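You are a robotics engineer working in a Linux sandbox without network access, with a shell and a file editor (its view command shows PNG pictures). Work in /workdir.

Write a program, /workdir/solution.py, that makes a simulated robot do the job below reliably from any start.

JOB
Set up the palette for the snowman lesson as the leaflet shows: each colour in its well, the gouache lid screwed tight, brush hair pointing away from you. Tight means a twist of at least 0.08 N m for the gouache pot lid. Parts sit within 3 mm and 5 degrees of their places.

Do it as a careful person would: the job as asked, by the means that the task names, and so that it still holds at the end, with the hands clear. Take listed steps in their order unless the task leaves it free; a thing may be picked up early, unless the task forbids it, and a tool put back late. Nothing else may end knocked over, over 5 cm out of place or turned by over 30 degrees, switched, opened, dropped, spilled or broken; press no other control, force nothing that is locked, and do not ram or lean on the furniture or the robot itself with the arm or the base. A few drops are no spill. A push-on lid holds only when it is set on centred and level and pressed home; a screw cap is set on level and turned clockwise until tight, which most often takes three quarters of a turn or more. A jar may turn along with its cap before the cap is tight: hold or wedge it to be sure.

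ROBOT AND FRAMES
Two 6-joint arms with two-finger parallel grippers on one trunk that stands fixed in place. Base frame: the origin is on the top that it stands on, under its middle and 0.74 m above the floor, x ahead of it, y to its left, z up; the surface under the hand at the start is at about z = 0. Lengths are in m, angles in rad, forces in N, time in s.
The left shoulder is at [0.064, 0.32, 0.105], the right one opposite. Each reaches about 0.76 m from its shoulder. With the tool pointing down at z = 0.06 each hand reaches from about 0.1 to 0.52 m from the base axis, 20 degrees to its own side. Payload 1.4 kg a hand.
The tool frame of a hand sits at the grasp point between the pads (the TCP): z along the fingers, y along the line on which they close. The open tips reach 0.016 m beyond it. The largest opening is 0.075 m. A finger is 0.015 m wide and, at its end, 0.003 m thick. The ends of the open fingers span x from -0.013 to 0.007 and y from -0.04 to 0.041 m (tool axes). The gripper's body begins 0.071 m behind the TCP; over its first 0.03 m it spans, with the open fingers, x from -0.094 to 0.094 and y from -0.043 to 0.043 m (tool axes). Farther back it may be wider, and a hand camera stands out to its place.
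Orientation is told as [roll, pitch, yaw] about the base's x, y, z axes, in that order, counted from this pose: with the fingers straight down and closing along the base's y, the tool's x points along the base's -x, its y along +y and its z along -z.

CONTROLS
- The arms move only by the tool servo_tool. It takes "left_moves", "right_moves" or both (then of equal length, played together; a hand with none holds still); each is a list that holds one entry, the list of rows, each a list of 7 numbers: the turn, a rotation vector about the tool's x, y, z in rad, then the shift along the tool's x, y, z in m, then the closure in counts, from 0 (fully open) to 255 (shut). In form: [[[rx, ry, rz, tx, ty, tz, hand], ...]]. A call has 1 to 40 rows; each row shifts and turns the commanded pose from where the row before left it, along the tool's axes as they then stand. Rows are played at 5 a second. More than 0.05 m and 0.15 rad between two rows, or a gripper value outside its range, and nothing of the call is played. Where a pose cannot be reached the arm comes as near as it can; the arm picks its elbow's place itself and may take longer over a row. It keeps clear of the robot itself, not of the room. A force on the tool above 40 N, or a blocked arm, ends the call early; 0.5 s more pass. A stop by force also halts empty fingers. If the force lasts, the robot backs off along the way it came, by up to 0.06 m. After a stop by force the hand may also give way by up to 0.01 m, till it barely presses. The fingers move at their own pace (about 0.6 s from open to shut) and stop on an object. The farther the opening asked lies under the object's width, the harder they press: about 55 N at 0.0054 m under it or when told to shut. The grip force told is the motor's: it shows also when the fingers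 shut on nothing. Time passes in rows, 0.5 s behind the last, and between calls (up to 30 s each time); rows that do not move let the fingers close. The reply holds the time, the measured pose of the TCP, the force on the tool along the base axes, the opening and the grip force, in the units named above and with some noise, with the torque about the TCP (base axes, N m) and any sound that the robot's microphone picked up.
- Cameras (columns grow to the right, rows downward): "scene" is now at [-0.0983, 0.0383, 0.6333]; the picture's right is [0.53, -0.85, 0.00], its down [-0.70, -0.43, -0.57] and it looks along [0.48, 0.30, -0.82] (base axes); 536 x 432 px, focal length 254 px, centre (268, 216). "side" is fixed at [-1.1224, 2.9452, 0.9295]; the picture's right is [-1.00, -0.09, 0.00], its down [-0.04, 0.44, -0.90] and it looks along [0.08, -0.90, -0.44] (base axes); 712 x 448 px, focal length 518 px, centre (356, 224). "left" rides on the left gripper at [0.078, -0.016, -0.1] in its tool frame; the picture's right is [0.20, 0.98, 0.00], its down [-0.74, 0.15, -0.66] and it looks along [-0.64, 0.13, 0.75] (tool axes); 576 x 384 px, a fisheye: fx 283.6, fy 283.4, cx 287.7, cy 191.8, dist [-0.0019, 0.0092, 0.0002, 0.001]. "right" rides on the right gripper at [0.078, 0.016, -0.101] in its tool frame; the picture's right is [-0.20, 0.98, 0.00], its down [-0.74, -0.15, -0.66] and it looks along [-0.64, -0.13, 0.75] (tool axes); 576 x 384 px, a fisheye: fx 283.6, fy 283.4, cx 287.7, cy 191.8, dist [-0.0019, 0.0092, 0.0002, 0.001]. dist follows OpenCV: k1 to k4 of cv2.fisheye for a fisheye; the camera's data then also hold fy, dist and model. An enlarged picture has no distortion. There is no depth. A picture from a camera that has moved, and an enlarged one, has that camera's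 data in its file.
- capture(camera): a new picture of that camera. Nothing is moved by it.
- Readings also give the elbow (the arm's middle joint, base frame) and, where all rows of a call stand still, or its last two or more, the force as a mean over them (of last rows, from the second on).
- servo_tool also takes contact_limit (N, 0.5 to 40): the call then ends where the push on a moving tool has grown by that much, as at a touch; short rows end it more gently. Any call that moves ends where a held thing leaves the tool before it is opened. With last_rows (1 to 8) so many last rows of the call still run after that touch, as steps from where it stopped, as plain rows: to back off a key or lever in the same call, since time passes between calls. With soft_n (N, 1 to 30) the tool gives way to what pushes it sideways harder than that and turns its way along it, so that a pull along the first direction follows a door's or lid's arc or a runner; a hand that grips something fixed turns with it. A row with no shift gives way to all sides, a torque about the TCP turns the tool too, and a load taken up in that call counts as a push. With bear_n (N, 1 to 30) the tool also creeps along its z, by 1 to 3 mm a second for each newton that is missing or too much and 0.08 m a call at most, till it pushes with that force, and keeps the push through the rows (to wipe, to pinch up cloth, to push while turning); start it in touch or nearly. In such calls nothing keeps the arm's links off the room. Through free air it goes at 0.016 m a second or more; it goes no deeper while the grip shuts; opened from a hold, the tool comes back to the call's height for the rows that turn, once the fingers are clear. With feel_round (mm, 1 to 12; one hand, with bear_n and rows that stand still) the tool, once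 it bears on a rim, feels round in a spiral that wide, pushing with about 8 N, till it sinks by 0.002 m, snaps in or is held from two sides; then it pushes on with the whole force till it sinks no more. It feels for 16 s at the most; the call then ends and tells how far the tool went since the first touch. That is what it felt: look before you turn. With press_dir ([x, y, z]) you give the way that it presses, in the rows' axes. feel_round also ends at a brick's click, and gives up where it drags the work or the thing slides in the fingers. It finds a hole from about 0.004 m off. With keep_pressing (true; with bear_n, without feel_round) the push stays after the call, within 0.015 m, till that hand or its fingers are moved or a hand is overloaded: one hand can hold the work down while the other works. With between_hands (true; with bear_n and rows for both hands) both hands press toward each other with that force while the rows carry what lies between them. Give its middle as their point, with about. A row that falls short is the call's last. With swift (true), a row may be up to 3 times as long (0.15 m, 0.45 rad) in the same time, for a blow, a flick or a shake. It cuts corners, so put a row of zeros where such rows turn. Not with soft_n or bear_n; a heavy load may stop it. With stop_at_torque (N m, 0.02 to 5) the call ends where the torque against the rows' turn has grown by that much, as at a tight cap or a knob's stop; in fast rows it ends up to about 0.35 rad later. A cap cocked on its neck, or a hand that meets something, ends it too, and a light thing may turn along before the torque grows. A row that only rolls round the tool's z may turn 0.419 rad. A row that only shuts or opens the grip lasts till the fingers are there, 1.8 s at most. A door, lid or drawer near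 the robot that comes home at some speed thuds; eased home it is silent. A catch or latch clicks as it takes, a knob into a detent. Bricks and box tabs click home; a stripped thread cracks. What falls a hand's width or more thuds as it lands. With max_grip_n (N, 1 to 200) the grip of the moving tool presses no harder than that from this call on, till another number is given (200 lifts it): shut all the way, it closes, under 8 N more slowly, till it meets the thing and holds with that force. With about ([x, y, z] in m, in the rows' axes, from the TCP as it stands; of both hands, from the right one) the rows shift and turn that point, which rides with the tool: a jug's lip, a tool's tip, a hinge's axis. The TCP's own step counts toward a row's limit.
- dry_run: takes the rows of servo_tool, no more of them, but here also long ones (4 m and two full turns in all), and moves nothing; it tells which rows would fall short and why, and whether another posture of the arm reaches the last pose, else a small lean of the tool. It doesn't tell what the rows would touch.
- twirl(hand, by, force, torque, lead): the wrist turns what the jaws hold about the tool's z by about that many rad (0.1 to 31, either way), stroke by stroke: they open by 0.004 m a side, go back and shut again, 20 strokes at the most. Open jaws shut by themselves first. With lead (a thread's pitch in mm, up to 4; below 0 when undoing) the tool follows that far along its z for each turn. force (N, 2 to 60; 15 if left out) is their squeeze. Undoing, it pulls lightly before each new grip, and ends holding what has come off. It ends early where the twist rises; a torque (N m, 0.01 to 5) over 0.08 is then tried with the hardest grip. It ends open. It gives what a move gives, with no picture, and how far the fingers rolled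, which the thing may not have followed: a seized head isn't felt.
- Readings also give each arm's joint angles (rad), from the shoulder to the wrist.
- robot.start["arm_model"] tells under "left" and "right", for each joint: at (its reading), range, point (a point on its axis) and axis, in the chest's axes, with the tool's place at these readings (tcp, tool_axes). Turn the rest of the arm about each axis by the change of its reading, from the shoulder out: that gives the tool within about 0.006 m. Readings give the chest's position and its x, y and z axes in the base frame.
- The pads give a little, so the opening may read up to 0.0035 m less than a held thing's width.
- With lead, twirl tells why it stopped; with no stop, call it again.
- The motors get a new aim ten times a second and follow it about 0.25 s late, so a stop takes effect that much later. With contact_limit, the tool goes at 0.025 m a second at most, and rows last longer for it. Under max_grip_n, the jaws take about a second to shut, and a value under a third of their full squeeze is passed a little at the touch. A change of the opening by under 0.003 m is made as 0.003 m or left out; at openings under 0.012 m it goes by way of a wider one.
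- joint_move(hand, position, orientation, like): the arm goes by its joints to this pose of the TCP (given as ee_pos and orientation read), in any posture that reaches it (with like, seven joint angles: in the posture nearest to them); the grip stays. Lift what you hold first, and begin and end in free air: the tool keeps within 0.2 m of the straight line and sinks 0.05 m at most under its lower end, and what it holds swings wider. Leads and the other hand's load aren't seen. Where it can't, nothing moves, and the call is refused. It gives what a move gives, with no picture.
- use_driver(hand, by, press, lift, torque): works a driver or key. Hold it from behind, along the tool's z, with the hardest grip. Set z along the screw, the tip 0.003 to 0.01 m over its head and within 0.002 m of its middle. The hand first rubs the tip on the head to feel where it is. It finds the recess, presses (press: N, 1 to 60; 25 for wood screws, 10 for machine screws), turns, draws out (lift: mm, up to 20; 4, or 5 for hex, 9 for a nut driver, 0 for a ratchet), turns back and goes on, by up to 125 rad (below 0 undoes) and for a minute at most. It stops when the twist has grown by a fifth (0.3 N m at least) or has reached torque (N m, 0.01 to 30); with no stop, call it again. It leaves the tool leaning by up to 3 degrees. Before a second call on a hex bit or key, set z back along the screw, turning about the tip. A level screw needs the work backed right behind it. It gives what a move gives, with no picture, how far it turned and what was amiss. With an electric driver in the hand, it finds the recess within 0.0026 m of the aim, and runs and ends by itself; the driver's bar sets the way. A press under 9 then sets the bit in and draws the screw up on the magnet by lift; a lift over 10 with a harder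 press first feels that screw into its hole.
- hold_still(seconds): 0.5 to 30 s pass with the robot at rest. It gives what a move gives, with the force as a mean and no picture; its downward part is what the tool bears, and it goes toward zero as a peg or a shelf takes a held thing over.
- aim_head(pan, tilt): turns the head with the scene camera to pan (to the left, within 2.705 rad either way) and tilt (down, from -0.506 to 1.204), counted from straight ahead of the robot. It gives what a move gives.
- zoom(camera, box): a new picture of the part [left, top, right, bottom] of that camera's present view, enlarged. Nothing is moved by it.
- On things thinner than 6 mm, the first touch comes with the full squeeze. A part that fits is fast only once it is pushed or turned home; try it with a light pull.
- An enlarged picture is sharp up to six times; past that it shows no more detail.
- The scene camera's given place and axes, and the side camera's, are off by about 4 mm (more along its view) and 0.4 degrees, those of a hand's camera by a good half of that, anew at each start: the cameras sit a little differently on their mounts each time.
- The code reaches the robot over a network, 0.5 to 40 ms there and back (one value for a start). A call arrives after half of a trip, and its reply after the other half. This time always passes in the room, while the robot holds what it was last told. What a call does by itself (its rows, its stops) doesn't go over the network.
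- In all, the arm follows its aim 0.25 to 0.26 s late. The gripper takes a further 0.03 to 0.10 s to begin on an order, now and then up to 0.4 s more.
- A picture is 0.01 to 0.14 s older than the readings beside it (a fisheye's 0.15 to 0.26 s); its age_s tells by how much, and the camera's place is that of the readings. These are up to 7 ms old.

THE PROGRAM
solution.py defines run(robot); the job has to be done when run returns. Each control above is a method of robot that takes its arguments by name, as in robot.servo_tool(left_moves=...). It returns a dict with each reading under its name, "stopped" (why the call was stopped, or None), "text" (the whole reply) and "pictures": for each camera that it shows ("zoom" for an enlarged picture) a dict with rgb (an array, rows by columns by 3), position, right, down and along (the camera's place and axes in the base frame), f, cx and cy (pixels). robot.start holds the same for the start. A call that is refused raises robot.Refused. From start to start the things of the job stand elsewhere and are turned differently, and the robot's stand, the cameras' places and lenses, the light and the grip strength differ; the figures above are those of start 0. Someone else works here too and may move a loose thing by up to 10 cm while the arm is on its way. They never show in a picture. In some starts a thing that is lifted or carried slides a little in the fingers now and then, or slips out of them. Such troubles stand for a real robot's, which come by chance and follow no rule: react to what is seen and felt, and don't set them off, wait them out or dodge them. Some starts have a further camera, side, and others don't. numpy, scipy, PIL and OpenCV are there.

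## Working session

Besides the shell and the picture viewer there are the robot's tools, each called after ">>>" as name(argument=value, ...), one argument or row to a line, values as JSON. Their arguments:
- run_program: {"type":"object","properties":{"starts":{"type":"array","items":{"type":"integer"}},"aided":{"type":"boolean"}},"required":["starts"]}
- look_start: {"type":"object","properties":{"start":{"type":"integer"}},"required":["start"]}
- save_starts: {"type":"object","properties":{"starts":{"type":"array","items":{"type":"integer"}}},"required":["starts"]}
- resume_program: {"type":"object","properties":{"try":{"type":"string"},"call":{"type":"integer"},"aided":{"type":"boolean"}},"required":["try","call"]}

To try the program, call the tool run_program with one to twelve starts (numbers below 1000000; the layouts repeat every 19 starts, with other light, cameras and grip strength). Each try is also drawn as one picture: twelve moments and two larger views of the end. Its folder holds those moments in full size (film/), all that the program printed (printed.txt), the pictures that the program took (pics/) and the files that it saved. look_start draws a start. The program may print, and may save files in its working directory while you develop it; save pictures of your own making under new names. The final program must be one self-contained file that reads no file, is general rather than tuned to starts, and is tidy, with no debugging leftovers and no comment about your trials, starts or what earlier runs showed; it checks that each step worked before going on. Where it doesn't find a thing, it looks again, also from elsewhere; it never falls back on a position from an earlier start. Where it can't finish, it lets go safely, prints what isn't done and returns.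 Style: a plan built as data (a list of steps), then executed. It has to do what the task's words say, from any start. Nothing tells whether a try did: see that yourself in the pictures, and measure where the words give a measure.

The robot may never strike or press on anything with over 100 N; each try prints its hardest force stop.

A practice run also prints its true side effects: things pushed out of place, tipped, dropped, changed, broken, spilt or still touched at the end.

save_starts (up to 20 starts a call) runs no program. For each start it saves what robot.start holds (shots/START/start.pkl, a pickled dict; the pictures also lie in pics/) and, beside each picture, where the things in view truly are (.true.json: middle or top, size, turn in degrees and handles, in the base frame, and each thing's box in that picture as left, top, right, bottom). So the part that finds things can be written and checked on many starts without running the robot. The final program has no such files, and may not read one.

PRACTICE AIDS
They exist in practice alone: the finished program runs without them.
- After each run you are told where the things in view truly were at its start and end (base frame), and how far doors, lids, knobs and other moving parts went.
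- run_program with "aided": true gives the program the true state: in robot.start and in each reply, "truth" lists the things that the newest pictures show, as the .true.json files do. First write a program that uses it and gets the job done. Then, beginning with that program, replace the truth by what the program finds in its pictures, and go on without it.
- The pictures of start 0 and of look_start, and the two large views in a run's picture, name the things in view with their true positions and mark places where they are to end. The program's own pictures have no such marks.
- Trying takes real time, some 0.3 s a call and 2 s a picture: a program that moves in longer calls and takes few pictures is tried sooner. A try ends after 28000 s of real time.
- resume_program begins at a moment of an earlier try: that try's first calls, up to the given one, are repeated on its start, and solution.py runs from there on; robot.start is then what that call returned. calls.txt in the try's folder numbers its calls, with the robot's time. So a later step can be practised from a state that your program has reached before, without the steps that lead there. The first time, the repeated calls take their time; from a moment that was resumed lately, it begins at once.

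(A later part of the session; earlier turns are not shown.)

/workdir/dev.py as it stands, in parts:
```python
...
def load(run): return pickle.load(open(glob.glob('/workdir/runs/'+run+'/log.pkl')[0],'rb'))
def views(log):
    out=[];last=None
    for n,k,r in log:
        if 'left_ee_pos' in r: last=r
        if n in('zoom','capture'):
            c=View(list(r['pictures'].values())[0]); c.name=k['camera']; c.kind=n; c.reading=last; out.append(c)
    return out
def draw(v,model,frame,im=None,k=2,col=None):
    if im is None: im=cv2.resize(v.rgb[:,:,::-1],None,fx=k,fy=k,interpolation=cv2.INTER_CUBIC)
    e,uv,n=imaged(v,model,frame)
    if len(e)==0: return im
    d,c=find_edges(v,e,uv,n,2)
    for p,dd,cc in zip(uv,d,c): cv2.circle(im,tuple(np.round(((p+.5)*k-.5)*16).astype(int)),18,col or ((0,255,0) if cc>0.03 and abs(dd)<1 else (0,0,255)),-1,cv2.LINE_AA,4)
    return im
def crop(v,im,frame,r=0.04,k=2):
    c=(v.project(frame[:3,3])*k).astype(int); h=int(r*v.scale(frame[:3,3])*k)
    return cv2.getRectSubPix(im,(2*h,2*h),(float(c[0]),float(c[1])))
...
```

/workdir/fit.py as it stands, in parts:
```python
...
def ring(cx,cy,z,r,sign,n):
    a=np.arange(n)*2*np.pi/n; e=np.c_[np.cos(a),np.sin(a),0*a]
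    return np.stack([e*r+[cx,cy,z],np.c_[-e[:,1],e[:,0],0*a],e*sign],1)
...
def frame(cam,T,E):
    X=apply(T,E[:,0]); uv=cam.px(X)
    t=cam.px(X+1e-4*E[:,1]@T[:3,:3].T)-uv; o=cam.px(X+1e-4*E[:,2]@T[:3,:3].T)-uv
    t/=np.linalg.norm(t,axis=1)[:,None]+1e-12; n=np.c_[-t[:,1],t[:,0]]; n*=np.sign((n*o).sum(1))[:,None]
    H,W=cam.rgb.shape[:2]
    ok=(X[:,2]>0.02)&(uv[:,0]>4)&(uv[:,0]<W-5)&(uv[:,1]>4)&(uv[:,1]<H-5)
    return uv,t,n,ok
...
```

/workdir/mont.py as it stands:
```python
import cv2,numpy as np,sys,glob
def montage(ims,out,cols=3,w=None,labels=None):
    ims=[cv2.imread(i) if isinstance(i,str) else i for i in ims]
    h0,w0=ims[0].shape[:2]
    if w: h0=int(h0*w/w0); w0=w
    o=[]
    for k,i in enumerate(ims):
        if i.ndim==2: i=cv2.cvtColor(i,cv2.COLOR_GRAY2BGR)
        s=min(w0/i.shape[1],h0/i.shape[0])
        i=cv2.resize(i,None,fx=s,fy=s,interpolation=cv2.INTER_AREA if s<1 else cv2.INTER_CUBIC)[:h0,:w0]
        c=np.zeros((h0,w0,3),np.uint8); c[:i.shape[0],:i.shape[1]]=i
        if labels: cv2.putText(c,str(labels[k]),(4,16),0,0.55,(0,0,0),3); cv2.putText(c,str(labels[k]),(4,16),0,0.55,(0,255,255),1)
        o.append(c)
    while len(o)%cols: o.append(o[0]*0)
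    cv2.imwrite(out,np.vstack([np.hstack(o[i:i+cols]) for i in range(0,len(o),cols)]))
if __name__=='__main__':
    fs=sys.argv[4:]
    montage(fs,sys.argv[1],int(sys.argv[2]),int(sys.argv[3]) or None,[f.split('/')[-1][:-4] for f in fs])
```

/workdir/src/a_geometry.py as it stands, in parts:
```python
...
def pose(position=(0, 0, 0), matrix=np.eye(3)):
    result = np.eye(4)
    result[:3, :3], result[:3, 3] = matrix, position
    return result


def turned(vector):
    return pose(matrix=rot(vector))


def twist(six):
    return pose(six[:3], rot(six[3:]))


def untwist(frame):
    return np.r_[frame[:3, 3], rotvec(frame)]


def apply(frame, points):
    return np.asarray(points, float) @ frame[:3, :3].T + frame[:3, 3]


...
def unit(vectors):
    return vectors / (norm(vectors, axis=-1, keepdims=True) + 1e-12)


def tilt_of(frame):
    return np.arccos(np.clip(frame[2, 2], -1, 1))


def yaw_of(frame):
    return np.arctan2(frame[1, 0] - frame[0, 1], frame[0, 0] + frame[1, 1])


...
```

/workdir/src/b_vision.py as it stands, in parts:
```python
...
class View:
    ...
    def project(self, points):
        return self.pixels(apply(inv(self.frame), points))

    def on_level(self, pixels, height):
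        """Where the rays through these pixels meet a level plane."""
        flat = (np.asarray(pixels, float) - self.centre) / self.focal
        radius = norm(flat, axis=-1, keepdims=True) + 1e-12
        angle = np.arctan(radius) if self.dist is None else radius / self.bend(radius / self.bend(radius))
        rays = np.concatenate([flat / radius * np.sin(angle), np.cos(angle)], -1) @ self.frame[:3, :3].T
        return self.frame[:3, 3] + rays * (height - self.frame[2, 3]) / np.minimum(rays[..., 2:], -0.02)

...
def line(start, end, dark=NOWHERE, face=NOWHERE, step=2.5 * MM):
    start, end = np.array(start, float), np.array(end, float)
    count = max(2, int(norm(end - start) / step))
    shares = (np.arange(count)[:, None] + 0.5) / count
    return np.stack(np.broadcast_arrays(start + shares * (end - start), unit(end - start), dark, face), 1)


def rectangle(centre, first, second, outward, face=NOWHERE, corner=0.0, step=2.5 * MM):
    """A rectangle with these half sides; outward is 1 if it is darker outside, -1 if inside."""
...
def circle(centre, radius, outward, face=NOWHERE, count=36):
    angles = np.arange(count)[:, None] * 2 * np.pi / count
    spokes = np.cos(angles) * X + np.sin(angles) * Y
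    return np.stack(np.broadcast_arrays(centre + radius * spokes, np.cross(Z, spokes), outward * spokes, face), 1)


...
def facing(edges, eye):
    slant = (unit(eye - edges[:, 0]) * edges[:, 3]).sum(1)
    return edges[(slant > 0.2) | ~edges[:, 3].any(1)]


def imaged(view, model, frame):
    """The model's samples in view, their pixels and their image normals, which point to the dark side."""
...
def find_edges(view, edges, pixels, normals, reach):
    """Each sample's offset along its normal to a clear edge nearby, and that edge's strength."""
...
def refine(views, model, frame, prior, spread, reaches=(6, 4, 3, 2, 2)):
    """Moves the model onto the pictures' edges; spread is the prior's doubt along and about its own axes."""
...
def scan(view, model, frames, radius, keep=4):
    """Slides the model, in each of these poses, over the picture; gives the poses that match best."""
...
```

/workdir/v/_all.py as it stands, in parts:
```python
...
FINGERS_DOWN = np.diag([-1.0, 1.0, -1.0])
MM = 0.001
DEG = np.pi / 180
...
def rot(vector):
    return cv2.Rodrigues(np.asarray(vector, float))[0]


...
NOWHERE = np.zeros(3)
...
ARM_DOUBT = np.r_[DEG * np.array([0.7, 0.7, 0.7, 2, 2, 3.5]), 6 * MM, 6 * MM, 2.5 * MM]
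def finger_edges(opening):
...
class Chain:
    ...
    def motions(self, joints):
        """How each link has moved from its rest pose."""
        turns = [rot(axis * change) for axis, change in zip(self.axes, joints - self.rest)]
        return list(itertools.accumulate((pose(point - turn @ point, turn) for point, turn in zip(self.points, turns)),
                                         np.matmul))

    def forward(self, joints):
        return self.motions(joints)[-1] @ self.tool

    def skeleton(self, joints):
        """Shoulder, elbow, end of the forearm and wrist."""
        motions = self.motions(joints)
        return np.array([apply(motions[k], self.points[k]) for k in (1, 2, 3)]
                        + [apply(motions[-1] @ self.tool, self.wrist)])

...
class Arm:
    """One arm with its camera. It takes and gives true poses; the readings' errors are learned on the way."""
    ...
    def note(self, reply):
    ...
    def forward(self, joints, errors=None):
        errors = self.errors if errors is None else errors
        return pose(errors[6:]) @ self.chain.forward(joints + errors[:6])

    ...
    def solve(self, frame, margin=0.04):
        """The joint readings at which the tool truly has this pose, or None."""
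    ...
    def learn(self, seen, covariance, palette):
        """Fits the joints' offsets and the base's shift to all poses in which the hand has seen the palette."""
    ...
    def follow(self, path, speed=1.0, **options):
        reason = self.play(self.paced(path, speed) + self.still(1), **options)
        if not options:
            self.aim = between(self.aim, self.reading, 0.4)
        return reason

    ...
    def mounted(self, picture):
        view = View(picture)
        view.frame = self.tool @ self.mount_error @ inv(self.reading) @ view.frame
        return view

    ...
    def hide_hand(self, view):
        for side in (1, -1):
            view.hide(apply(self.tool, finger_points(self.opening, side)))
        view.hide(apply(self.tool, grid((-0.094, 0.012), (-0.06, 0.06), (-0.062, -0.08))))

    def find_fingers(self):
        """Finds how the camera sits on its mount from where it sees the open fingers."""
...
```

```bash
cd /workdir && cat > src/c_shapes.py <<'E'
# -------------------------------------------------------------------- shapes
# The palette's frame lies in the middle of its top face, x away from the robot.
# A part's frame lies in the middle of its underside.

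BOARD_TOP, PALETTE_TOP, WELL_DEPTH = 0.009, 0.025, 0.008
PALETTE_HALF = np.array([0.1, 0.195])
PAN_WELLS = ([(x, 0.085) for x in (0.072, 0.024, -0.024, -0.072)]
             + [(x, y) for x in (0.072, -0.072) for y in (0.030, -0.014, -0.058, -0.102)])
DISH_WELL, POT_WELL, DIPPER_WELL = (0, -0.036), (-0.055, -0.157), (0.050, -0.157)
SIDES = (X, Y, -X, -Y)

PALETTE_EDGES = np.concatenate(
    [rectangle(NOWHERE, PALETTE_HALF[0] * X, PALETTE_HALF[1] * Y, 1, step=5 * MM),
     rectangle(np.r_[DISH_WELL, 0], 0.0288 * X, 0.0758 * Y, -1, corner=2 * MM, step=4 * MM),
     rectangle(np.r_[POT_WELL, 0], 0.0188 * X, 0.0188 * Y, -1, corner=2 * MM, step=3 * MM),
     circle(np.r_[DIPPER_WELL, 0], 0.0258, -1, count=48)]
    + [rectangle(np.r_[well, 0], 0.0178 * X, 0.0178 * Y, -1, corner=2 * MM, step=3.5 * MM) for well in PAN_WELLS])


def palette_edges(eye):
    return PALETTE_EDGES


E
cat > devrun.py <<'E'
"""helpers for experiment programs"""
import sys,pickle,time
sys.path.insert(0,'/workdir')
from dev import *
class Logged:
    def __init__(s,robot):
        s._r=robot; s.start=robot.start; s.Refused=robot.Refused; s.log=[('start',{},dict(robot.start))]; s.truth=robot.start.get('truth')
    def __getattr__(s,n):
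        def f(**k):
            r=getattr(s._r,n)(**k); s.log.append((n,k,dict(r))); return r
        return f
    def save(s,**extra):
        pickle.dump(s.log,open('log.pkl','wb')); pickle.dump(extra,open('extra.pkl','wb'))
def down(p,yaw=0,lean=0,roll=0): return pose(p,rot([0,0,yaw])@rot([0,-lean,0])@rot([roll,0,0])@FINGERS_DOWN)
E
cat > solution.py <<'E'
import sys; sys.path.insert(0,'/workdir')
from devrun import *
def run(robot):
    R=Logged(robot); shots=[]
    P=pose([0.35,0.288-0.4,0.025])
    def sight(a,wide=False):
        v=a.look(); a.hide_hand(v); st=P
        if wide:
            c=scan(v,palette_edges,[P@turned(y*Z) for y in np.arange(-8,9,2)*DEG],0.03)
        else: c=[P]
        f=max((refine([v],palette_edges,k,P,[.02]*3+[.07]*3,(14,10,6,4,3,2,2) if wide else (8,5,3,2,2)) for k in c),key=lambda f:f.score)
        print(a.side,'pal',round(f.score,2),f.count,(untwist(inv(P)@f.frame)*[1e3,1e3,1e3,57,57,57]).round(2),end=' ')
        seen=inv(a.tool)@f.frame
        if f.score>0.4 and f.count>80: a.learn(seen,f.covariance,P)
        print('err',(a.errors*np.r_[[57.3]*6,[1e3]*3]).round(2))
        return f,v
    def go(a,T):
        q=a.solve(T)
        if q is None: print('noik',T[:3,3]); return False
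        a.follow(np.linspace(a.joints,q,20)[1:]); return True
    def look(a,name,c,yaw,dist,lean,r):
        T=down([0,0,0],yaw,lean); M=a.stated_mount; T[:3,3]=np.array(c)-apply(T,M[:3,3]+dist*(M[:3,2]*0.97-0.22*M[:3,1]))
        if not go(a,T): return
        f,v=sight(a); z=a.look(np.array(c),r); shots.append((name,a.side,z,a.tool,f,v))
    L,Rt=Arm(R,'left'),Arm(R,'right')
    for a in(L,Rt):
        print(a.find_fingers(),(untwist(a.mount_error)*1e3).round(2))
    go(L,down([0.28,0.3,0.16],0)); 
    a=Rt; go(a,down([0.33,-0.15,0.13],0.3)); sight(a,True)
    go(a,down([0.33,-0.2,0.12],-0.6)); sight(a)
    for yaw,lean in((0,0),(1.3,0.2),(-0.8,0.3)): look(a,'dish',[0.3,-0.385,0.025],yaw,0.19,lean,0.085)
    for yaw,lean in((0,0.2),(-1.2,0.1),(0.9,0.3)): look(a,'dipper',[0.508,-0.43,0.035],yaw,0.17,lean,0.045)
    for yaw,lean,x in((0,0,0.28),(0,-0.1,0.41),(-1.5,0,0.29),(-1.5,0,0.41),(1.2,0.2,0.35)): look(a,'brushes',[x,-0.5,0.03],yaw,0.17,lean,0.07)
    go(a,down([0.33,-0.3,0.13],0.3))
    for yaw,lean,x in((0,0.3,0.295),(0.9,0.3,0.295),(0,0.3,0.4),(1.0,0.2,0.4)): look(a,'cradle',[x,0.04,0.04],yaw,0.17,lean,0.045)
    for yaw,lean in((0,0.1),(1.0,0.35),(2.0,0)): look(a,'rose',[0.209,0.052,0.022],yaw,0.16,lean,0.035)
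    go(a,down([0.28,-0.3,0.15],0))
    a=L; go(a,down([0.33,0.05,0.13],-0.9)); sight(a,True)
    for yaw,lean in((-0.3,0.1),(-1.2,0.3),(-2.3,0)): look(a,'lid',[0.335,0.125,0.02],yaw,0.16,lean,0.05)
    for yaw,lean in((-1.0,0.2),(-0.3,0.0),(-1.7,0.1),(0.3,0.2)): look(a,'pot',[0.081,0.109,0.025],yaw,0.17,lean,0.04)
    for s in shots: s[2].spread={}; s[5].spread={}
    R.save(shots=shots,P=P,errors=[L.errors,Rt.errors])
E
python3 -c "
import pickle
t=pickle.load(open('truth.pkl','rb'))
for k,v in t[2].items(): print(k,v['centre'],v['yaw'],v['tilt'])
from dev import *
V=views(load('006*')); print(V[1].on_level(np.array([[380/420*576,290/420*576]]),0.022))
"
```

```text
ochre paint pan [0.426, 0.247, 0.02] -107.0 0
orange paint pan [0.122, 0.015, 0.011] 77.0 0
lemon paint pan [0.493, 0.334, 0.02] 50.0 0
leaf green paint pan [0.266, 0.22, 0.02] 83.0 0
turquoise paint pan [0.509, 0.134, 0.02] 141.0 0
cobalt paint pan [0.273, 0.168, 0.02] 87.0 0
violet paint pan [0.334, 0.219, 0.02] -105.0 0
grey paint pan [0.526, 0.207, 0.019] -45.0 22
sienna paint pan [0.224, 0.162, 0.02] -89.0 0
red paint pan [0.419, 0.135, 0.02] -94.0 0
rose paint pan [0.209, 0.052, 0.02] -164.0 0
black paint pan [0.357, 0.346, 0.017] -93.0 24
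mixing dish [0.3, -0.385, 0.02] 0.0 0
steel dipper [0.508, -0.43, 0.032] 66.0 0
square gouache pot [0.081, 0.109, 0.023] -48.0 0
teal wash brush [0.349, -0.475, 0.029] 0.0 0
[[0.3575734  0.15895962 0.022     ]]
```

```bash
cd /workdir && sed -i 's/\[0.335,0.125,0.02\]/[0.352,0.158,0.018]/' solution.py
```

```text
(no output)
```

>>> run_program(
  starts=[2],
)

```text
start 2: the program ran to its end; ended at 85 s after 81 calls; force stops 0; side effects: none; picture: runs/009_start2/film.png
truly, at the start (base frame, m): ochre paint pan middle [0.426, 0.247, 0.02], turned -107.0 degrees; orange paint pan middle [0.122, 0.015, 0.011], turned 77.0 degrees; lemon paint pan middle [0.493, 0.334, 0.02], turned 50.0 degrees; leaf green paint pan middle [0.266, 0.22, 0.02], turned 83.0 degrees; turquoise paint pan middle [0.509, 0.134, 0.02], turned 141.0 degrees; cobalt paint pan middle [0.273, 0.168, 0.02], turned 87.0 degrees; violet paint pan middle [0.334, 0.219, 0.02], turned -105.0 degrees; grey paint pan middle [0.526, 0.207, 0.019], turned -45.0 degrees; sienna paint pan middle [0.224, 0.162, 0.02], turned -89.0 degrees; red paint pan middle [0.419, 0.135, 0.02], turned -94.0 degrees; rose paint pan middle [0.209, 0.052, 0.02], turned -164.0 degrees; black paint pan middle [0.357, 0.346, 0.017], turned -93.0 degrees; mixing dish middle [0.3, -0.385, 0.02], turned 0.0 degrees; steel dipper middle [0.508, -0.43, 0.032], turned 66.0 degrees; square gouache pot middle [0.081, 0.109, 0.023], turned -48.0 degrees; teal wash brush middle [0.349, -0.475, 0.029], turned 0.0 degrees
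truly, at the end (base frame, m): ochre paint pan middle [0.426, 0.247, 0.02], turned -107.0 degrees; orange paint pan middle [0.122, 0.015, 0.011], turned 77.0 degrees; lemon paint pan middle [0.493, 0.334, 0.02], turned 50.0 degrees; leaf green paint pan middle [0.266, 0.22, 0.02], turned 83.0 degrees; turquoise paint pan middle [0.509, 0.134, 0.02], turned 141.0 degrees; cobalt paint pan middle [0.273, 0.168, 0.02], turned 87.0 degrees; violet paint pan middle [0.334, 0.219, 0.02], turned -105.0 degrees; grey paint pan middle [0.526, 0.207, 0.019], turned -45.0 degrees; sienna paint pan middle [0.224, 0.162, 0.02], turned -89.0 degrees; red paint pan middle [0.419, 0.135, 0.02], turned -94.0 degrees; rose paint pan middle [0.209, 0.052, 0.02], turned -164.0 degrees; black paint pan middle [0.357, 0.346, 0.017], turned -93.0 degrees; mixing dish middle [0.3, -0.385, 0.02], turned 0.0 degrees; steel dipper middle [0.508, -0.43, 0.032], turned 66.0 degrees; square gouache pot middle [0.081, 0.109, 0.023], turned -48.0 degrees; teal wash brush middle [0.349, -0.475, 0.029], turned 0.0 degrees
4 [-0.04  0.18  0.12 -0.02 -0.01  0.01] err [-0.08 -0.36 -0.34 -1.5  -0.26  4.96 -8.19  0.14  0.43]
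noik [ 0.50622547 -0.42607965  0.08346184]
right pal 0.76 475 [ 0.52  1.04  0.58 -0.05  0.22 -0.11] err [-0.16 -0.3  -0.37 -1.55 -0.3   4.86 -8.48  0.37  0.5 ]
right pal 0.9 186 [-1.37 -1.99 -2.91 -0.61  0.37 -0.14] err [-0.15 -0.34 -0.36 -1.52 -0.38  4.87 -8.23  0.08  0.37]
noik [ 0.4154166  -0.50023336  0.0783495 ]
right pal 0.0 0 [0. 0. 0. 0. 0. 0.] err [-0.15 -0.34 -0.36 -1.52 -0.38  4.87 -8.23  0.08  0.37]
right pal 0.0 0 [0. 0. 0. 0. 0. 0.] err [-0.15 -0.34 -0.36 -1.52 -0.38  4.87 -8.23  0.08  0.37]
right pal 0.72 51 [-1.19 -2.83  1.91 -0.11  0.32  0.1 ] err [-0.15 -0.34 -0.36 -1.52 -0.38  4.87 -8.23  0.08  0.37]
right pal 0.85 705 [ 1.33  1.54  0.46  0.66  0.07 -0.06] err [ 0.   -0.23 -0.32 -1.54 -0.36  4.97 -8.27 -0.76  0.75]
right pal 0.87 359 [ 0.71  2.33 -0.53  0.78  0.27 -0.05] err [ 0.09 -0.19 -0.26 -1.54 -0.31  5.03 -8.03 -1.23  1.01]
right pal 0.94 459 [-0.02  0.07  0.22  0.42  0.03 -0.12] err [ 0.11 -0.09 -0.3  -1.54 -0.28  5.02 -8.17 -1.25  1.26]
right pal 0.93 176 [ 0.31  1.62 -0.03  0.79  0.28  0.07] err [ 0.13 -0.01 -0.46 -1.39 -0.23  5.03 -8.21 -1.29  0.89]
right pal 0.83 420 [-1.23  2.02 -0.05  0.33  0.44  0.19] err [ 0.16 -0.05 -0.38 -1.41 -0.17  5.07 -7.86 -1.38  0.89]
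right pal 0.84 328 [-0.23  3.43 -1.25  0.57  0.4   0.21] err [ 0.21 -0.09 -0.17 -1.52 -0.13  5.13 -7.42 -1.63  1.4 ]
right pal 0.88 52 [-1.31  1.4   0.87  0.05  0.34  0.18] err [ 0.21 -0.09 -0.17 -1.52 -0.13  5.13 -7.42 -1.63  1.4 ]
noik [0.33 0.05 0.13]
left pal 0.96 216 [21.39 -1.2   0.14 -0.36 -0.38  2.68] err [ 0.04 -0.12 -0.17  0.56  0.32 -2.59  0.58  0.96  0.7 ]
left pal 0.91 299 [-0.21 -2.78  3.83 -0.72 -0.15 -0.04] err [-0.12 -0.05 -0.05  0.7   0.52 -2.8   1.65  0.65  1.11]
left pal 0.87 184 [ 0.32 -0.38  3.82 -0.52 -0.05 -0.12] err [-0.03 -0.06  0.06  0.71  0.69 -2.69  1.96  0.52  0.98]
left pal 0.98 163 [-1.96 -0.33  0.94 -0.05  0.47 -0.51] err [-0.04 -0.15  0.15  0.61  0.7  -2.57  1.84  0.46  0.62]
left pal 0.95 10 [ 0.11 -2.23  4.6  -0.5   0.15  0.57] err [-0.04 -0.15  0.15  0.61  0.7  -2.57  1.84  0.46  0.62]
left pal 0.52 113 [-11.    -2.6    3.94  -1.02   0.98  -0.52] err [ 0.19 -0.67  0.54  0.9   0.79 -2.23  5.09  0.6  -0.22]
left pal 0.82 416 [ 2.06  0.04  2.3  -0.99  0.99  0.14] err [ 0.44 -0.56  0.39  0.96  0.89 -2.03  4.79  1.65 -0.83]
left pal 0.84 401 [ 3.58  1.17  4.07 -1.05  0.43  0.24] err [ 0.44 -0.52  0.37  1.    0.91 -2.12  4.76  1.49 -1.27]
```

```bash
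cd /workdir && head -12 runs/009_start2/printed.txt | cut -c1-170 && cat > t7.py <<'E'
from dev import *
X_=pickle.load(open('runs/009_start2/extra.pkl','rb')); S=X_['shots']
montage([s[2].rgb[:,:,::-1] for s in S],'v/a.png',6,280,[f'{i} {s[0]}' for i,s in enumerate(S)])
E
python3 t7.py
```

```text
True [ 2.23  0.73  1.03  3.44  0.73 -2.93]
True [-0.   -2.05 -0.64 -2.8   1.12  1.61]
right pal 0.92 696 [-3.39 -7.46 -3.12 -0.92  1.83  4.95] err [ 0.1  -0.48 -0.16 -1.35  0.06  5.05 -6.75  0.49 -0.05]
right pal 0.96 524 [-0.19 -0.63 -1.07 -0.25  0.18 -0.06] err [ 0.07 -0.51 -0.19 -1.4  -0.04  4.98 -7.01  0.39 -0.01]
right pal 0.92 380 [-2.06  0.58 -2.81 -0.35  0.01  0.41] err [ 0.03 -0.35 -0.34 -1.38 -0.16  5.07 -7.49 -0.07  0.42]
right pal 0.8 252 [-0.1   0.13 -0.64 -0.07  0.69 -0.02] err [-0.06 -0.34 -0.36 -1.47 -0.23  4.94 -8.08  0.08  0.37]
right pal 0.93 129 [-0.43 -0.24 -1.51 -0.27  0.15  0.14] err [-0.08 -0.36 -0.34 -1.5  -0.26  4.96 -8.19  0.14  0.43]
right pal 1.0 4 [-0.04  0.18  0.12 -0.02 -0.01  0.01] err [-0.08 -0.36 -0.34 -1.5  -0.26  4.96 -8.19  0.14  0.43]
noik [ 0.50622547 -0.42607965  0.08346184]
right pal 0.76 475 [ 0.52  1.04  0.58 -0.05  0.22 -0.11] err [-0.16 -0.3  -0.37 -1.55 -0.3   4.86 -8.48  0.37  0.5 ]
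right pal 0.9 186 [-1.37 -1.99 -2.91 -0.61  0.37 -0.14] err [-0.15 -0.34 -0.36 -1.52 -0.38  4.87 -8.23  0.08  0.37]
noik [ 0.4154166  -0.50023336  0.0783495 ]
```

View /workdir/v/a.png

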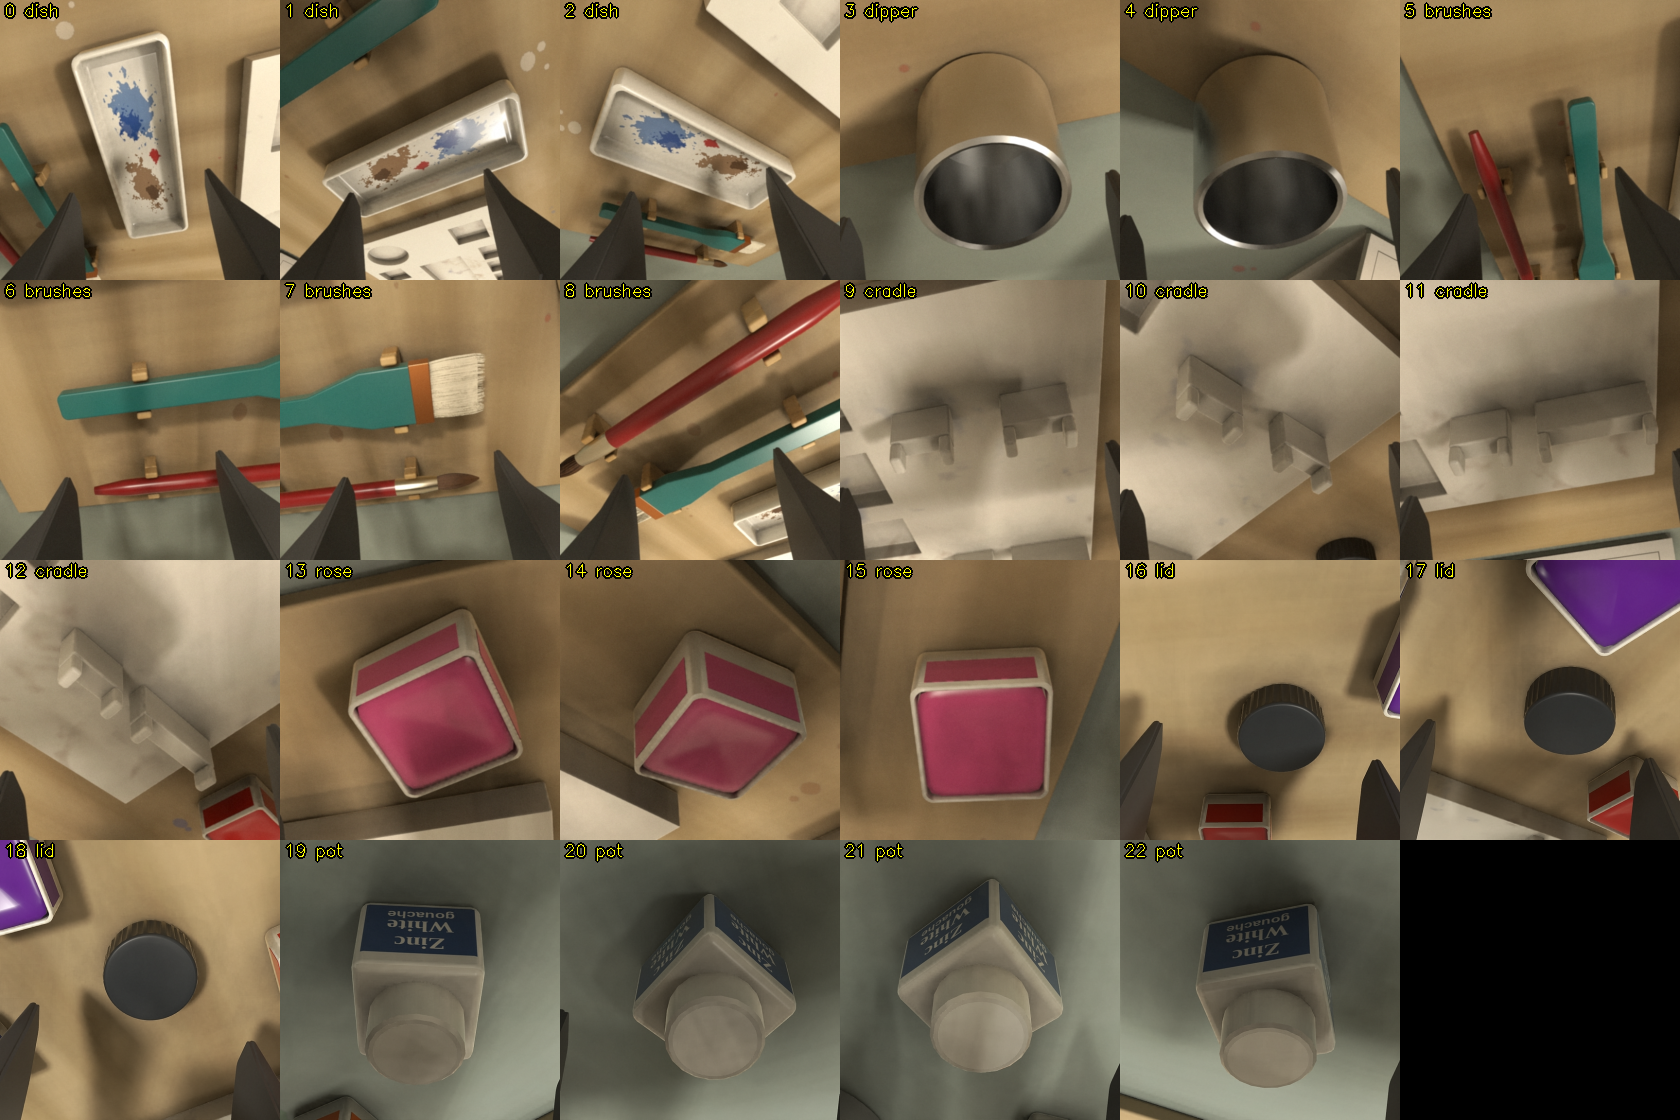

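```bash
cd /workdir && cat > t8.py <<'E'
from dev import *
class Fake:
    def __init__(s,st): s.start=st
def sightings(run,side,P):
    L=load(run); a=Arm(Fake(L[0][2]),side); out=[]; prev=a.joints; first=True; dq=np.zeros(6)
    for n,k,r in L[1:]:
        if 'left_ee_pos' in r:
            old=a.joints; a.note(r)
            if np.abs(a.joints-old).max()>0.02: dq=np.sign(a.joints-old)*(np.abs(a.joints-old)>0.02)+dq*(np.abs(a.joints-old)<=0.02)
        if n=='capture' and k['camera']==side:
            v=a.mounted(r['pictures'][side])
            if first:
                f=refine([v],finger_edges(a.opening),a.tool,a.tool,[.003]*3+[.004]*3,(12,8,5,3,2)); a.mount_error=inv(f.frame)@a.tool; first=False
                v=a.mounted(r['pictures'][side])
            a.hide_hand(v)
            c=scan(v,palette_edges,[P@turned(y*Z) for y in np.arange(-8,9,2)*DEG],0.03)
            if not c: continue
            f=max((refine([v],palette_edges,k,P,[.05]*3+[.1]*3,(14,10,6,4,3,2,2)) for k in c+[P]),key=lambda f:f.score)
            if f.score>0.65 and f.count>150:
                seen=inv(a.tool)@f.frame; a.learn(seen,f.covariance,P); out.append((*a.sightings[-1],dq.copy()))
    return a,out
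def torques(ch,q):
    M=ch.motions(q); T=M[-1]@ch.tool; sk=ch.skeleton(q)
    masses=[(0.8,(sk[0]+sk[1])/2,1),(0.9,(sk[1]+sk[2])/2,2),(0.4,sk[3],3),(0.8,apply(T,[-.03,0,-.1]),5)]
    out=np.zeros(6)
    for j in range(6):
        p=apply(M[j],ch.points[j]); ax=M[j][:3,:3]@ch.axes[j]
        out[j]=sum(np.cross(c-p,-9.8*m*Z)@ax for m,c,l in masses if l>=j)
    return out
if __name__=='__main__':
  P=pose([0.35,0.288-0.4,0.025])
  for side in('right','left'):
    a,S=sightings('009*',side,P); print(side,len(S))
    for name,use in(('base',[]),('tool',['t']),('flex',['f']),('lash',['b']),('scale',['s']),('flex+lash',['f','b']),('all',['t','f','b','s'])):
        sp=np.r_[ARM_DOUBT,np.repeat([.003,.02],3)*('t' in use)+1e-7,np.array([0,.003,.004,.015,.02,.05])*('f' in use)+1e-7,[.01*('b' in use)+1e-7]*6,[.01*('s' in use)+1e-7]*6]
        tq=[torques(a.chain,s[0]) for s in S]; qm=np.mean([s[0] for s in S],0)
        def raw(x): return [untwist(inv(a.forward(q+x[15:21]*t+x[21:27]*d+x[27:33]*(q-qm),x[:9])@twist(x[9:15]))@T) for (q,T,W,d),t in zip(S,tq)]
        r=least_squares(lambda x:np.concatenate([x/sp]+[s[2]@e for s,e in zip(S,raw(x))]),np.zeros(33),x_scale=sp); x=r.x
        e=np.array(raw(x))*[1e3,1e3,1e3,57,57,57]
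        print(name,'cost',round(r.cost,1),'rms',np.sqrt((e**2).mean(0)).round(2),'off',(x[:6]/DEG).round(2),'base',(x[6:9]*1e3).round(1),*[(k,(x[i:i+6]*1e3).round(1)) for k,i in(('t',9),('f',15),('b',21),('s',27)) if k in use])
E
python3 t8.py
```

```text
right 13
base cost 33.7 rms [0.84 0.78 1.14 0.44 0.38 0.16] off [ 0.22 -0.13 -0.15 -1.53 -0.15  5.14] base [-7.4 -1.9  1.6]
tool cost 24.5 rms [0.51 0.55 1.07 0.39 0.33 0.16] off [ 0.11 -0.07 -0.08 -1.55 -0.33  4.63] base [-6.3 -1.6  0.3] ('t', array([ 1. ,  0.9, -2.2,  4.2, -4.5,  6.9]))
flex cost 25.8 rms [0.56 0.69 1.14 0.41 0.27 0.15] off [ 0.14 -0.77 -0.31 -1.67 -0.13  5.07] base [-7.6 -1.   1.6] ('f', array([ 0. ,  1.2,  1.6, 16.8,  9.4, -2. ]))
lash cost 30.4 rms [0.8  0.65 1.2  0.37 0.39 0.15] off [ 0.2  -0.15 -0.19 -1.49 -0.15  5.15] base [-7.5 -1.9  1.1] ('b', array([-0.9,  0.8, -0.5, -1.3, -2.5, -0.1]))
scale cost 26.2 rms [0.68 0.63 1.24 0.38 0.29 0.14] off [ 0.16 -0.37 -0.29 -1.23 -0.13  5.1 ] base [-7.2 -1.1 -0.3] ('s', array([  0.9,   6.7,  -2.3, -16.2,   2.6,   0.8]))
flex+lash cost 22.5 rms [0.54 0.55 1.06 0.31 0.31 0.15] off [ 0.08 -0.87 -0.4  -1.45 -0.14  5.04] base [-8.  -0.8  0.7] ('f', array([ 0. ,  1.7,  0.5, 20.4,  6.3, -3.5])) ('b', array([-1. , -0.8,  0.2, -1.9, -2.5, -0.4]))
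all cost 16.4 rms [0.47 0.5  0.98 0.27 0.23 0.12] off [ 0.04 -0.58 -0.35 -1.1  -0.26  4.61] base [-6.6 -1.   0.1] ('t', array([ 0.5,  0.9, -0.1,  2.3, -6.3,  6.9])) ('f', array([-0. ,  0.9, -0.2, 14.3,  2.8, -1.9])) ('b', array([-1.3, -1.9, -0.5, -1.6, -4.1, -0.9])) ('s', array([ 2.3,  5.2,  0.4, -3.9,  4.5,  1.7]))
left 6
base cost 26.9 rms [1.03 0.46 1.92 0.49 0.56 0.22] off [ 0.48 -0.33  0.18  1.03  0.85 -2.09] base [ 3.9  2.  -1. ]
tool cost 25.6 rms [0.76 0.6  2.01 0.42 0.6  0.22] off [ 0.53 -0.19  0.08  1.07  0.73 -1.88] base [ 4.   2.1 -0.6] ('t', array([ 0.6,  0.5,  0.1, -3.8, -1.8,  2.6]))
flex cost 19.7 rms [0.84 0.48 1.62 0.41 0.43 0.21] off [ 0.4   0.68  0.04  0.8   0.92 -2.12] base [ 3.3  1.6 -0.4] ('f', array([ 0. , -3.8,  1.2,  5.1,  0.1,  2.1]))
lash cost 23.8 rms [0.69 0.48 1.85 0.51 0.5  0.19] off [ 0.53 -0.35  0.16  1.12  0.87 -2.14] base [ 3.6  1.6 -1.3] ('b', array([-2.8, -1.4, -2.1, -1.6, -0.7, -1.3]))
scale cost 14.6 rms [0.7  0.56 1.   0.41 0.33 0.14] off [ 0.14 -0.09  0.12  0.89  0.96 -2.38] base [ 1.7  0.6 -0.1] ('s', array([-0.6, -8.4, 21.3, -2. ,  1. , -3.4]))
flex+lash cost 16.7 rms [0.53 0.49 1.45 0.44 0.35 0.18] off [ 0.5   0.72  0.03  0.88  0.94 -2.12] base [ 3.4  1.3 -0.6] ('f', array([ 0. , -4.2,  1.2,  2.1, -0.6,  1.6])) ('b', array([-2.6,  1.8, -0.4, -1.7, -1.2, -1.2]))
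all cost 11.9 rms [0.49 0.46 0.89 0.41 0.27 0.16] off [ 0.22  0.27 -0.01  1.08  0.97 -2.13] base [ 2.1  0.3 -0. ] ('t', array([-0. ,  0. ,  0.9, -0. , -2.5,  3.9])) ('f', array([-0. , -1.7,  0.3, -2.8, -3.5,  1. ])) ('b', array([-2. ,  2.1,  0.1, -2.7, -1.8,  0.5])) ('s', array([ 0.2, -5.7, 18.4,  1.4,  1.5, -2. ]))
```

```bash
cd /workdir && cat > dims.py <<'E'
from dev import *
def bundle(views,frames,model,p0,sp,shared=True,doubt=(1*MM,0.5*DEG),reach=(8,5,4,3,3),level=None):
    """model(p)->model fn; one world pose per view, tied together by a prior"""
    p=np.array(p0,float); p0=p.copy(); frames=list(frames)
    for R in reach:
        obs=[]
        for v,F in zip(views,frames):
            eye=apply(inv(F),v.frame[:3,3]); E=model(p)(eye); E0=facing(E,eye)
            e,uv,n=imaged(v,lambda _:E,F); idx=[np.where((np.abs(E-x).reshape(len(E),-1).max(1)<1e-12))[0][0] for x in e]
            o,c=find_edges(v,e,uv,n,R); obs.append((eye,idx,uv+o[:,None]*n,n,np.minimum(c/.06,1)))
        N=len(p)
        def res(x):
            r=[(x[:N]-p0)/sp]; Fs=[F@twist(x[N+6*j:N+6*j+6]*[1e-3,1e-3,1e-3,.01,.01,.01]) for j,F in enumerate(frames)]
            for v,F,(eye,idx,aim,n,tr) in zip(views,Fs,obs):
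                E=model(x[:N])(eye)
                r.append(((v.project(apply(F,E[idx,0]))-aim)*n).sum(1)*tr/(0.25*R))
                if shared: r.append(untwist(inv(Fs[0])@F)/np.repeat(doubt,3)*2)
                if level: r.append(F[:2,2]/level*2)
            return np.concatenate(r)
        r=least_squares(res,np.r_[p,np.zeros(6*len(views))],loss='cauchy',max_nfev=12); x=r.x; p=x[:N]
        frames=[F@twist(x[N+6*j:N+6*j+6]*[1e-3,1e-3,1e-3,.01,.01,.01]) for j,F in enumerate(frames)]
    sd=np.sqrt(np.diag(np.linalg.pinv(r.jac.T@r.jac)))[:N]
    print(' '.join(f'{a:.2f}({b:.2f})' for a,b in zip(p,sd)))
    for F in frames: print('   ',(F[:3,3]*1e3).round(1),round(yaw_of(F)/DEG,1),round(tilt_of(F)/DEG,1))
    return p,frames
def start(views,model,p,yaws,rad=0.02):
    out=[]
    for v in views:
        c=scan(v,model,[pose(np.array(p)+dz*Z,rot(a*Z)) for a in np.array(yaws)*DEG for dz in(-.003,0,.003)],rad)
        out.append(max((refine([v],model,k,k,[.02]*3+[.03,.03,.2],(10,8,6,4,3)) for k in c),key=lambda f:f.score).frame)
    return out
def fixed_line(a,b,dark=NOWHERE,face=NOWHERE,n=12):
    return line(a,b,dark,face,step=norm(np.array(b)-a)/(n+.5))
def fixed_rect(c,a,b,o,face=NOWHERE,corner=0,n=10):
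    return np.concatenate([fixed_line(c+h-(q-corner*unit(q)),c+h+(q-corner*unit(q)),o*unit(h),face,n) for h,q in((a,b),(-a,b),(b,a),(-b,a))])
E
cat > t7.py <<'E'
from dims import *
S=pickle.load(open('runs/009_start2/extra.pkl','rb'))['shots']; V=[s[2] for s in S]; ims=[]
def show(vs,m,Fs,r,h):
    for v,F in zip(vs,Fs): ims.append(crop(v,draw(v,m,F),F@pose(h*Z),r))
def pan(p):
    inner,paint,outer,lw,lt,lb,foot,ph=p*MM
    def m(eye):
        out=[]
        for n in SIDES:
            t=np.cross(Z,n)*0.013
            if eye@n>0.0165:
                out+=[fixed_line(inner*n+.022*Z-t,inner*n+.022*Z+t,-n),fixed_rect(.017*n+(lt+lb)/2*Z,lw*unit(t),(lt-lb)/2*Z,-1,n,.001),fixed_line(foot*n-t,foot*n+t,n,n)]
            else: out+=[fixed_line(ph*n+paint*Z-t,ph*n+paint*Z+t,-n),fixed_line(outer*n+.022*Z-t,outer*n+.022*Z+t,n)]
        return np.concatenate(out)
    return m
p0=np.array([15.7,20.3,16.9,13.5,20,8,16.8,15.7]); vs=V[13:16]
Fs=start(vs,pan(p0),[.209,.052,.009],range(10,24,3))
print('pan inner,paint,outer,lw,lt,lb,foot,ph'); p,Fs=bundle(vs,Fs,pan,p0,np.array([1,2,.01,2,2,2,.5,1]),level=0.3*DEG); show(vs,pan(p),Fs,.03,.013)
def pot(p):
    lw,lt,lb,top,neck,sh,sz,nz=p*MM
    def m(eye):
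        out=[circle(.046*Z,top,0)]
        for n in SIDES:
            t=np.cross(Z,n)*0.014
            if eye@n>0.018: out+=[fixed_rect(.018*n+(lt+lb)/2*Z,lw*unit(t),(lt-lb)/2*Z,-1,n,.001)]
            else: out+=[fixed_line(sh*n+sz*Z-t,sh*n+sz*Z+t,n)]
        return np.concatenate(out)
    return m
p0=np.array([16,27,3,13,14,17.6,32.5,44.]); vs=V[19:23]
Fs=start(vs,pot(p0),[.081,.109,.0],range(36,50,3))
print('pot lw,lt,lb,top,neck,sh,sz'); p,Fs=bundle(vs,Fs,pot,p0,np.array([2,2,2,2,2,.5,2,1]),level=0.3*DEG); show(vs,pot(p),Fs,.036,.025)
def lid(p):
    r,h,rt=p*MM
    def m(eye):
        a=np.arctan2(eye[1],eye[0]); ring=circle(NOWHERE,1,-1,count=48); near=ring[:,0]@unit(eye*[1,1,0])
        foot=ring[near>.25].copy(); foot[:,0]*=r; far=ring[near<0].copy(); far[:,0]=far[:,0]*r+h*Z; t=ring[near>.3].copy(); t[:,0]=t[:,0]*rt+h*Z; t[:,2]=0
        return np.concatenate([foot,far,t])
    return m
p0=np.array([16.5,13,16.]); vs=V[16:19]
Fs=start(vs,lid(p0),[.352,.158,.009],[0])
print('lid r,h,rt'); p,Fs=bundle(vs,Fs,lid,p0,np.array([2,2,2.]),level=0.3*DEG,doubt=(1*MM,1)); show(vs,lid(p),Fs,.026,.007)
def dip(p):
    ri,ro,rf=p*MM
    return lambda eye:np.concatenate([circle(.046*Z,ri,-1,count=48),circle(.046*Z,ro,0,count=48),circle(NOWHERE,rf,0,count=48)[circle(NOWHERE,1,0,count=48)[:,0]@unit(eye*[1,1,0])>.35]])
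p0=np.array([22,25,25.]); vs=V[3:5]
Fs=start(vs,dip(p0),[.508,-.43,.009],[0])
print('dipper ri,ro,rf'); p,Fs=bundle(vs,Fs,dip,p0,np.array([2,.01,1.]),level=0.3*DEG,doubt=(1*MM,1)); show(vs,dip(p),Fs,.04,.028)
montage(ims,'v/a.png',4,400)
E
time python3 t7.py
```

```text
pan inner,paint,outer,lw,lt,lb,foot,ph
15.70(0.05) 21.08(0.07) 16.90(0.01) 13.52(0.02) 19.91(0.08) 8.11(0.08) 16.06(0.04) 15.83(0.04)
    [206.8  56.4  14. ] 15.9 0.3
    [206.7  56.6  13.9] 15.7 0.5
    [206.9  55.3  14.1] 15.9 3.3
pot lw,lt,lb,top,neck,sh,sz
15.84(0.03) 29.34(0.10) 2.40(0.19) 12.82(0.03) 14.00(2.00) 18.06(0.06) 29.88(0.16) 44.00(1.00)
    [ 80.6 107.6   5.9] 41.7 1.5
    [ 82.7 111.8   3.5] 42.5 1.1
    [ 81.5 110.5   4.5] 41.3 1.4
    [ 83.3 113.1   3.7] 42.5 0.9
lid r,h,rt
17.36(0.18) 13.71(0.18) 16.87(0.18)
    [360.6 164.6  11.2] 1.2 0.1
    [361.  164.9  12.1] -2.8 0.3
    [360.6 164.1  11.3] -0.2 0.1
dipper ri,ro,rf
21.91(0.03) 25.00(0.01) 24.69(0.10)
    [ 508.2 -427.4   12.7] 0.8 0.2
    [ 507.7 -427.3   12.8] 0.5 0.0
real	0m11.511s
user	0m17.848s
sys	0m0.495s
```

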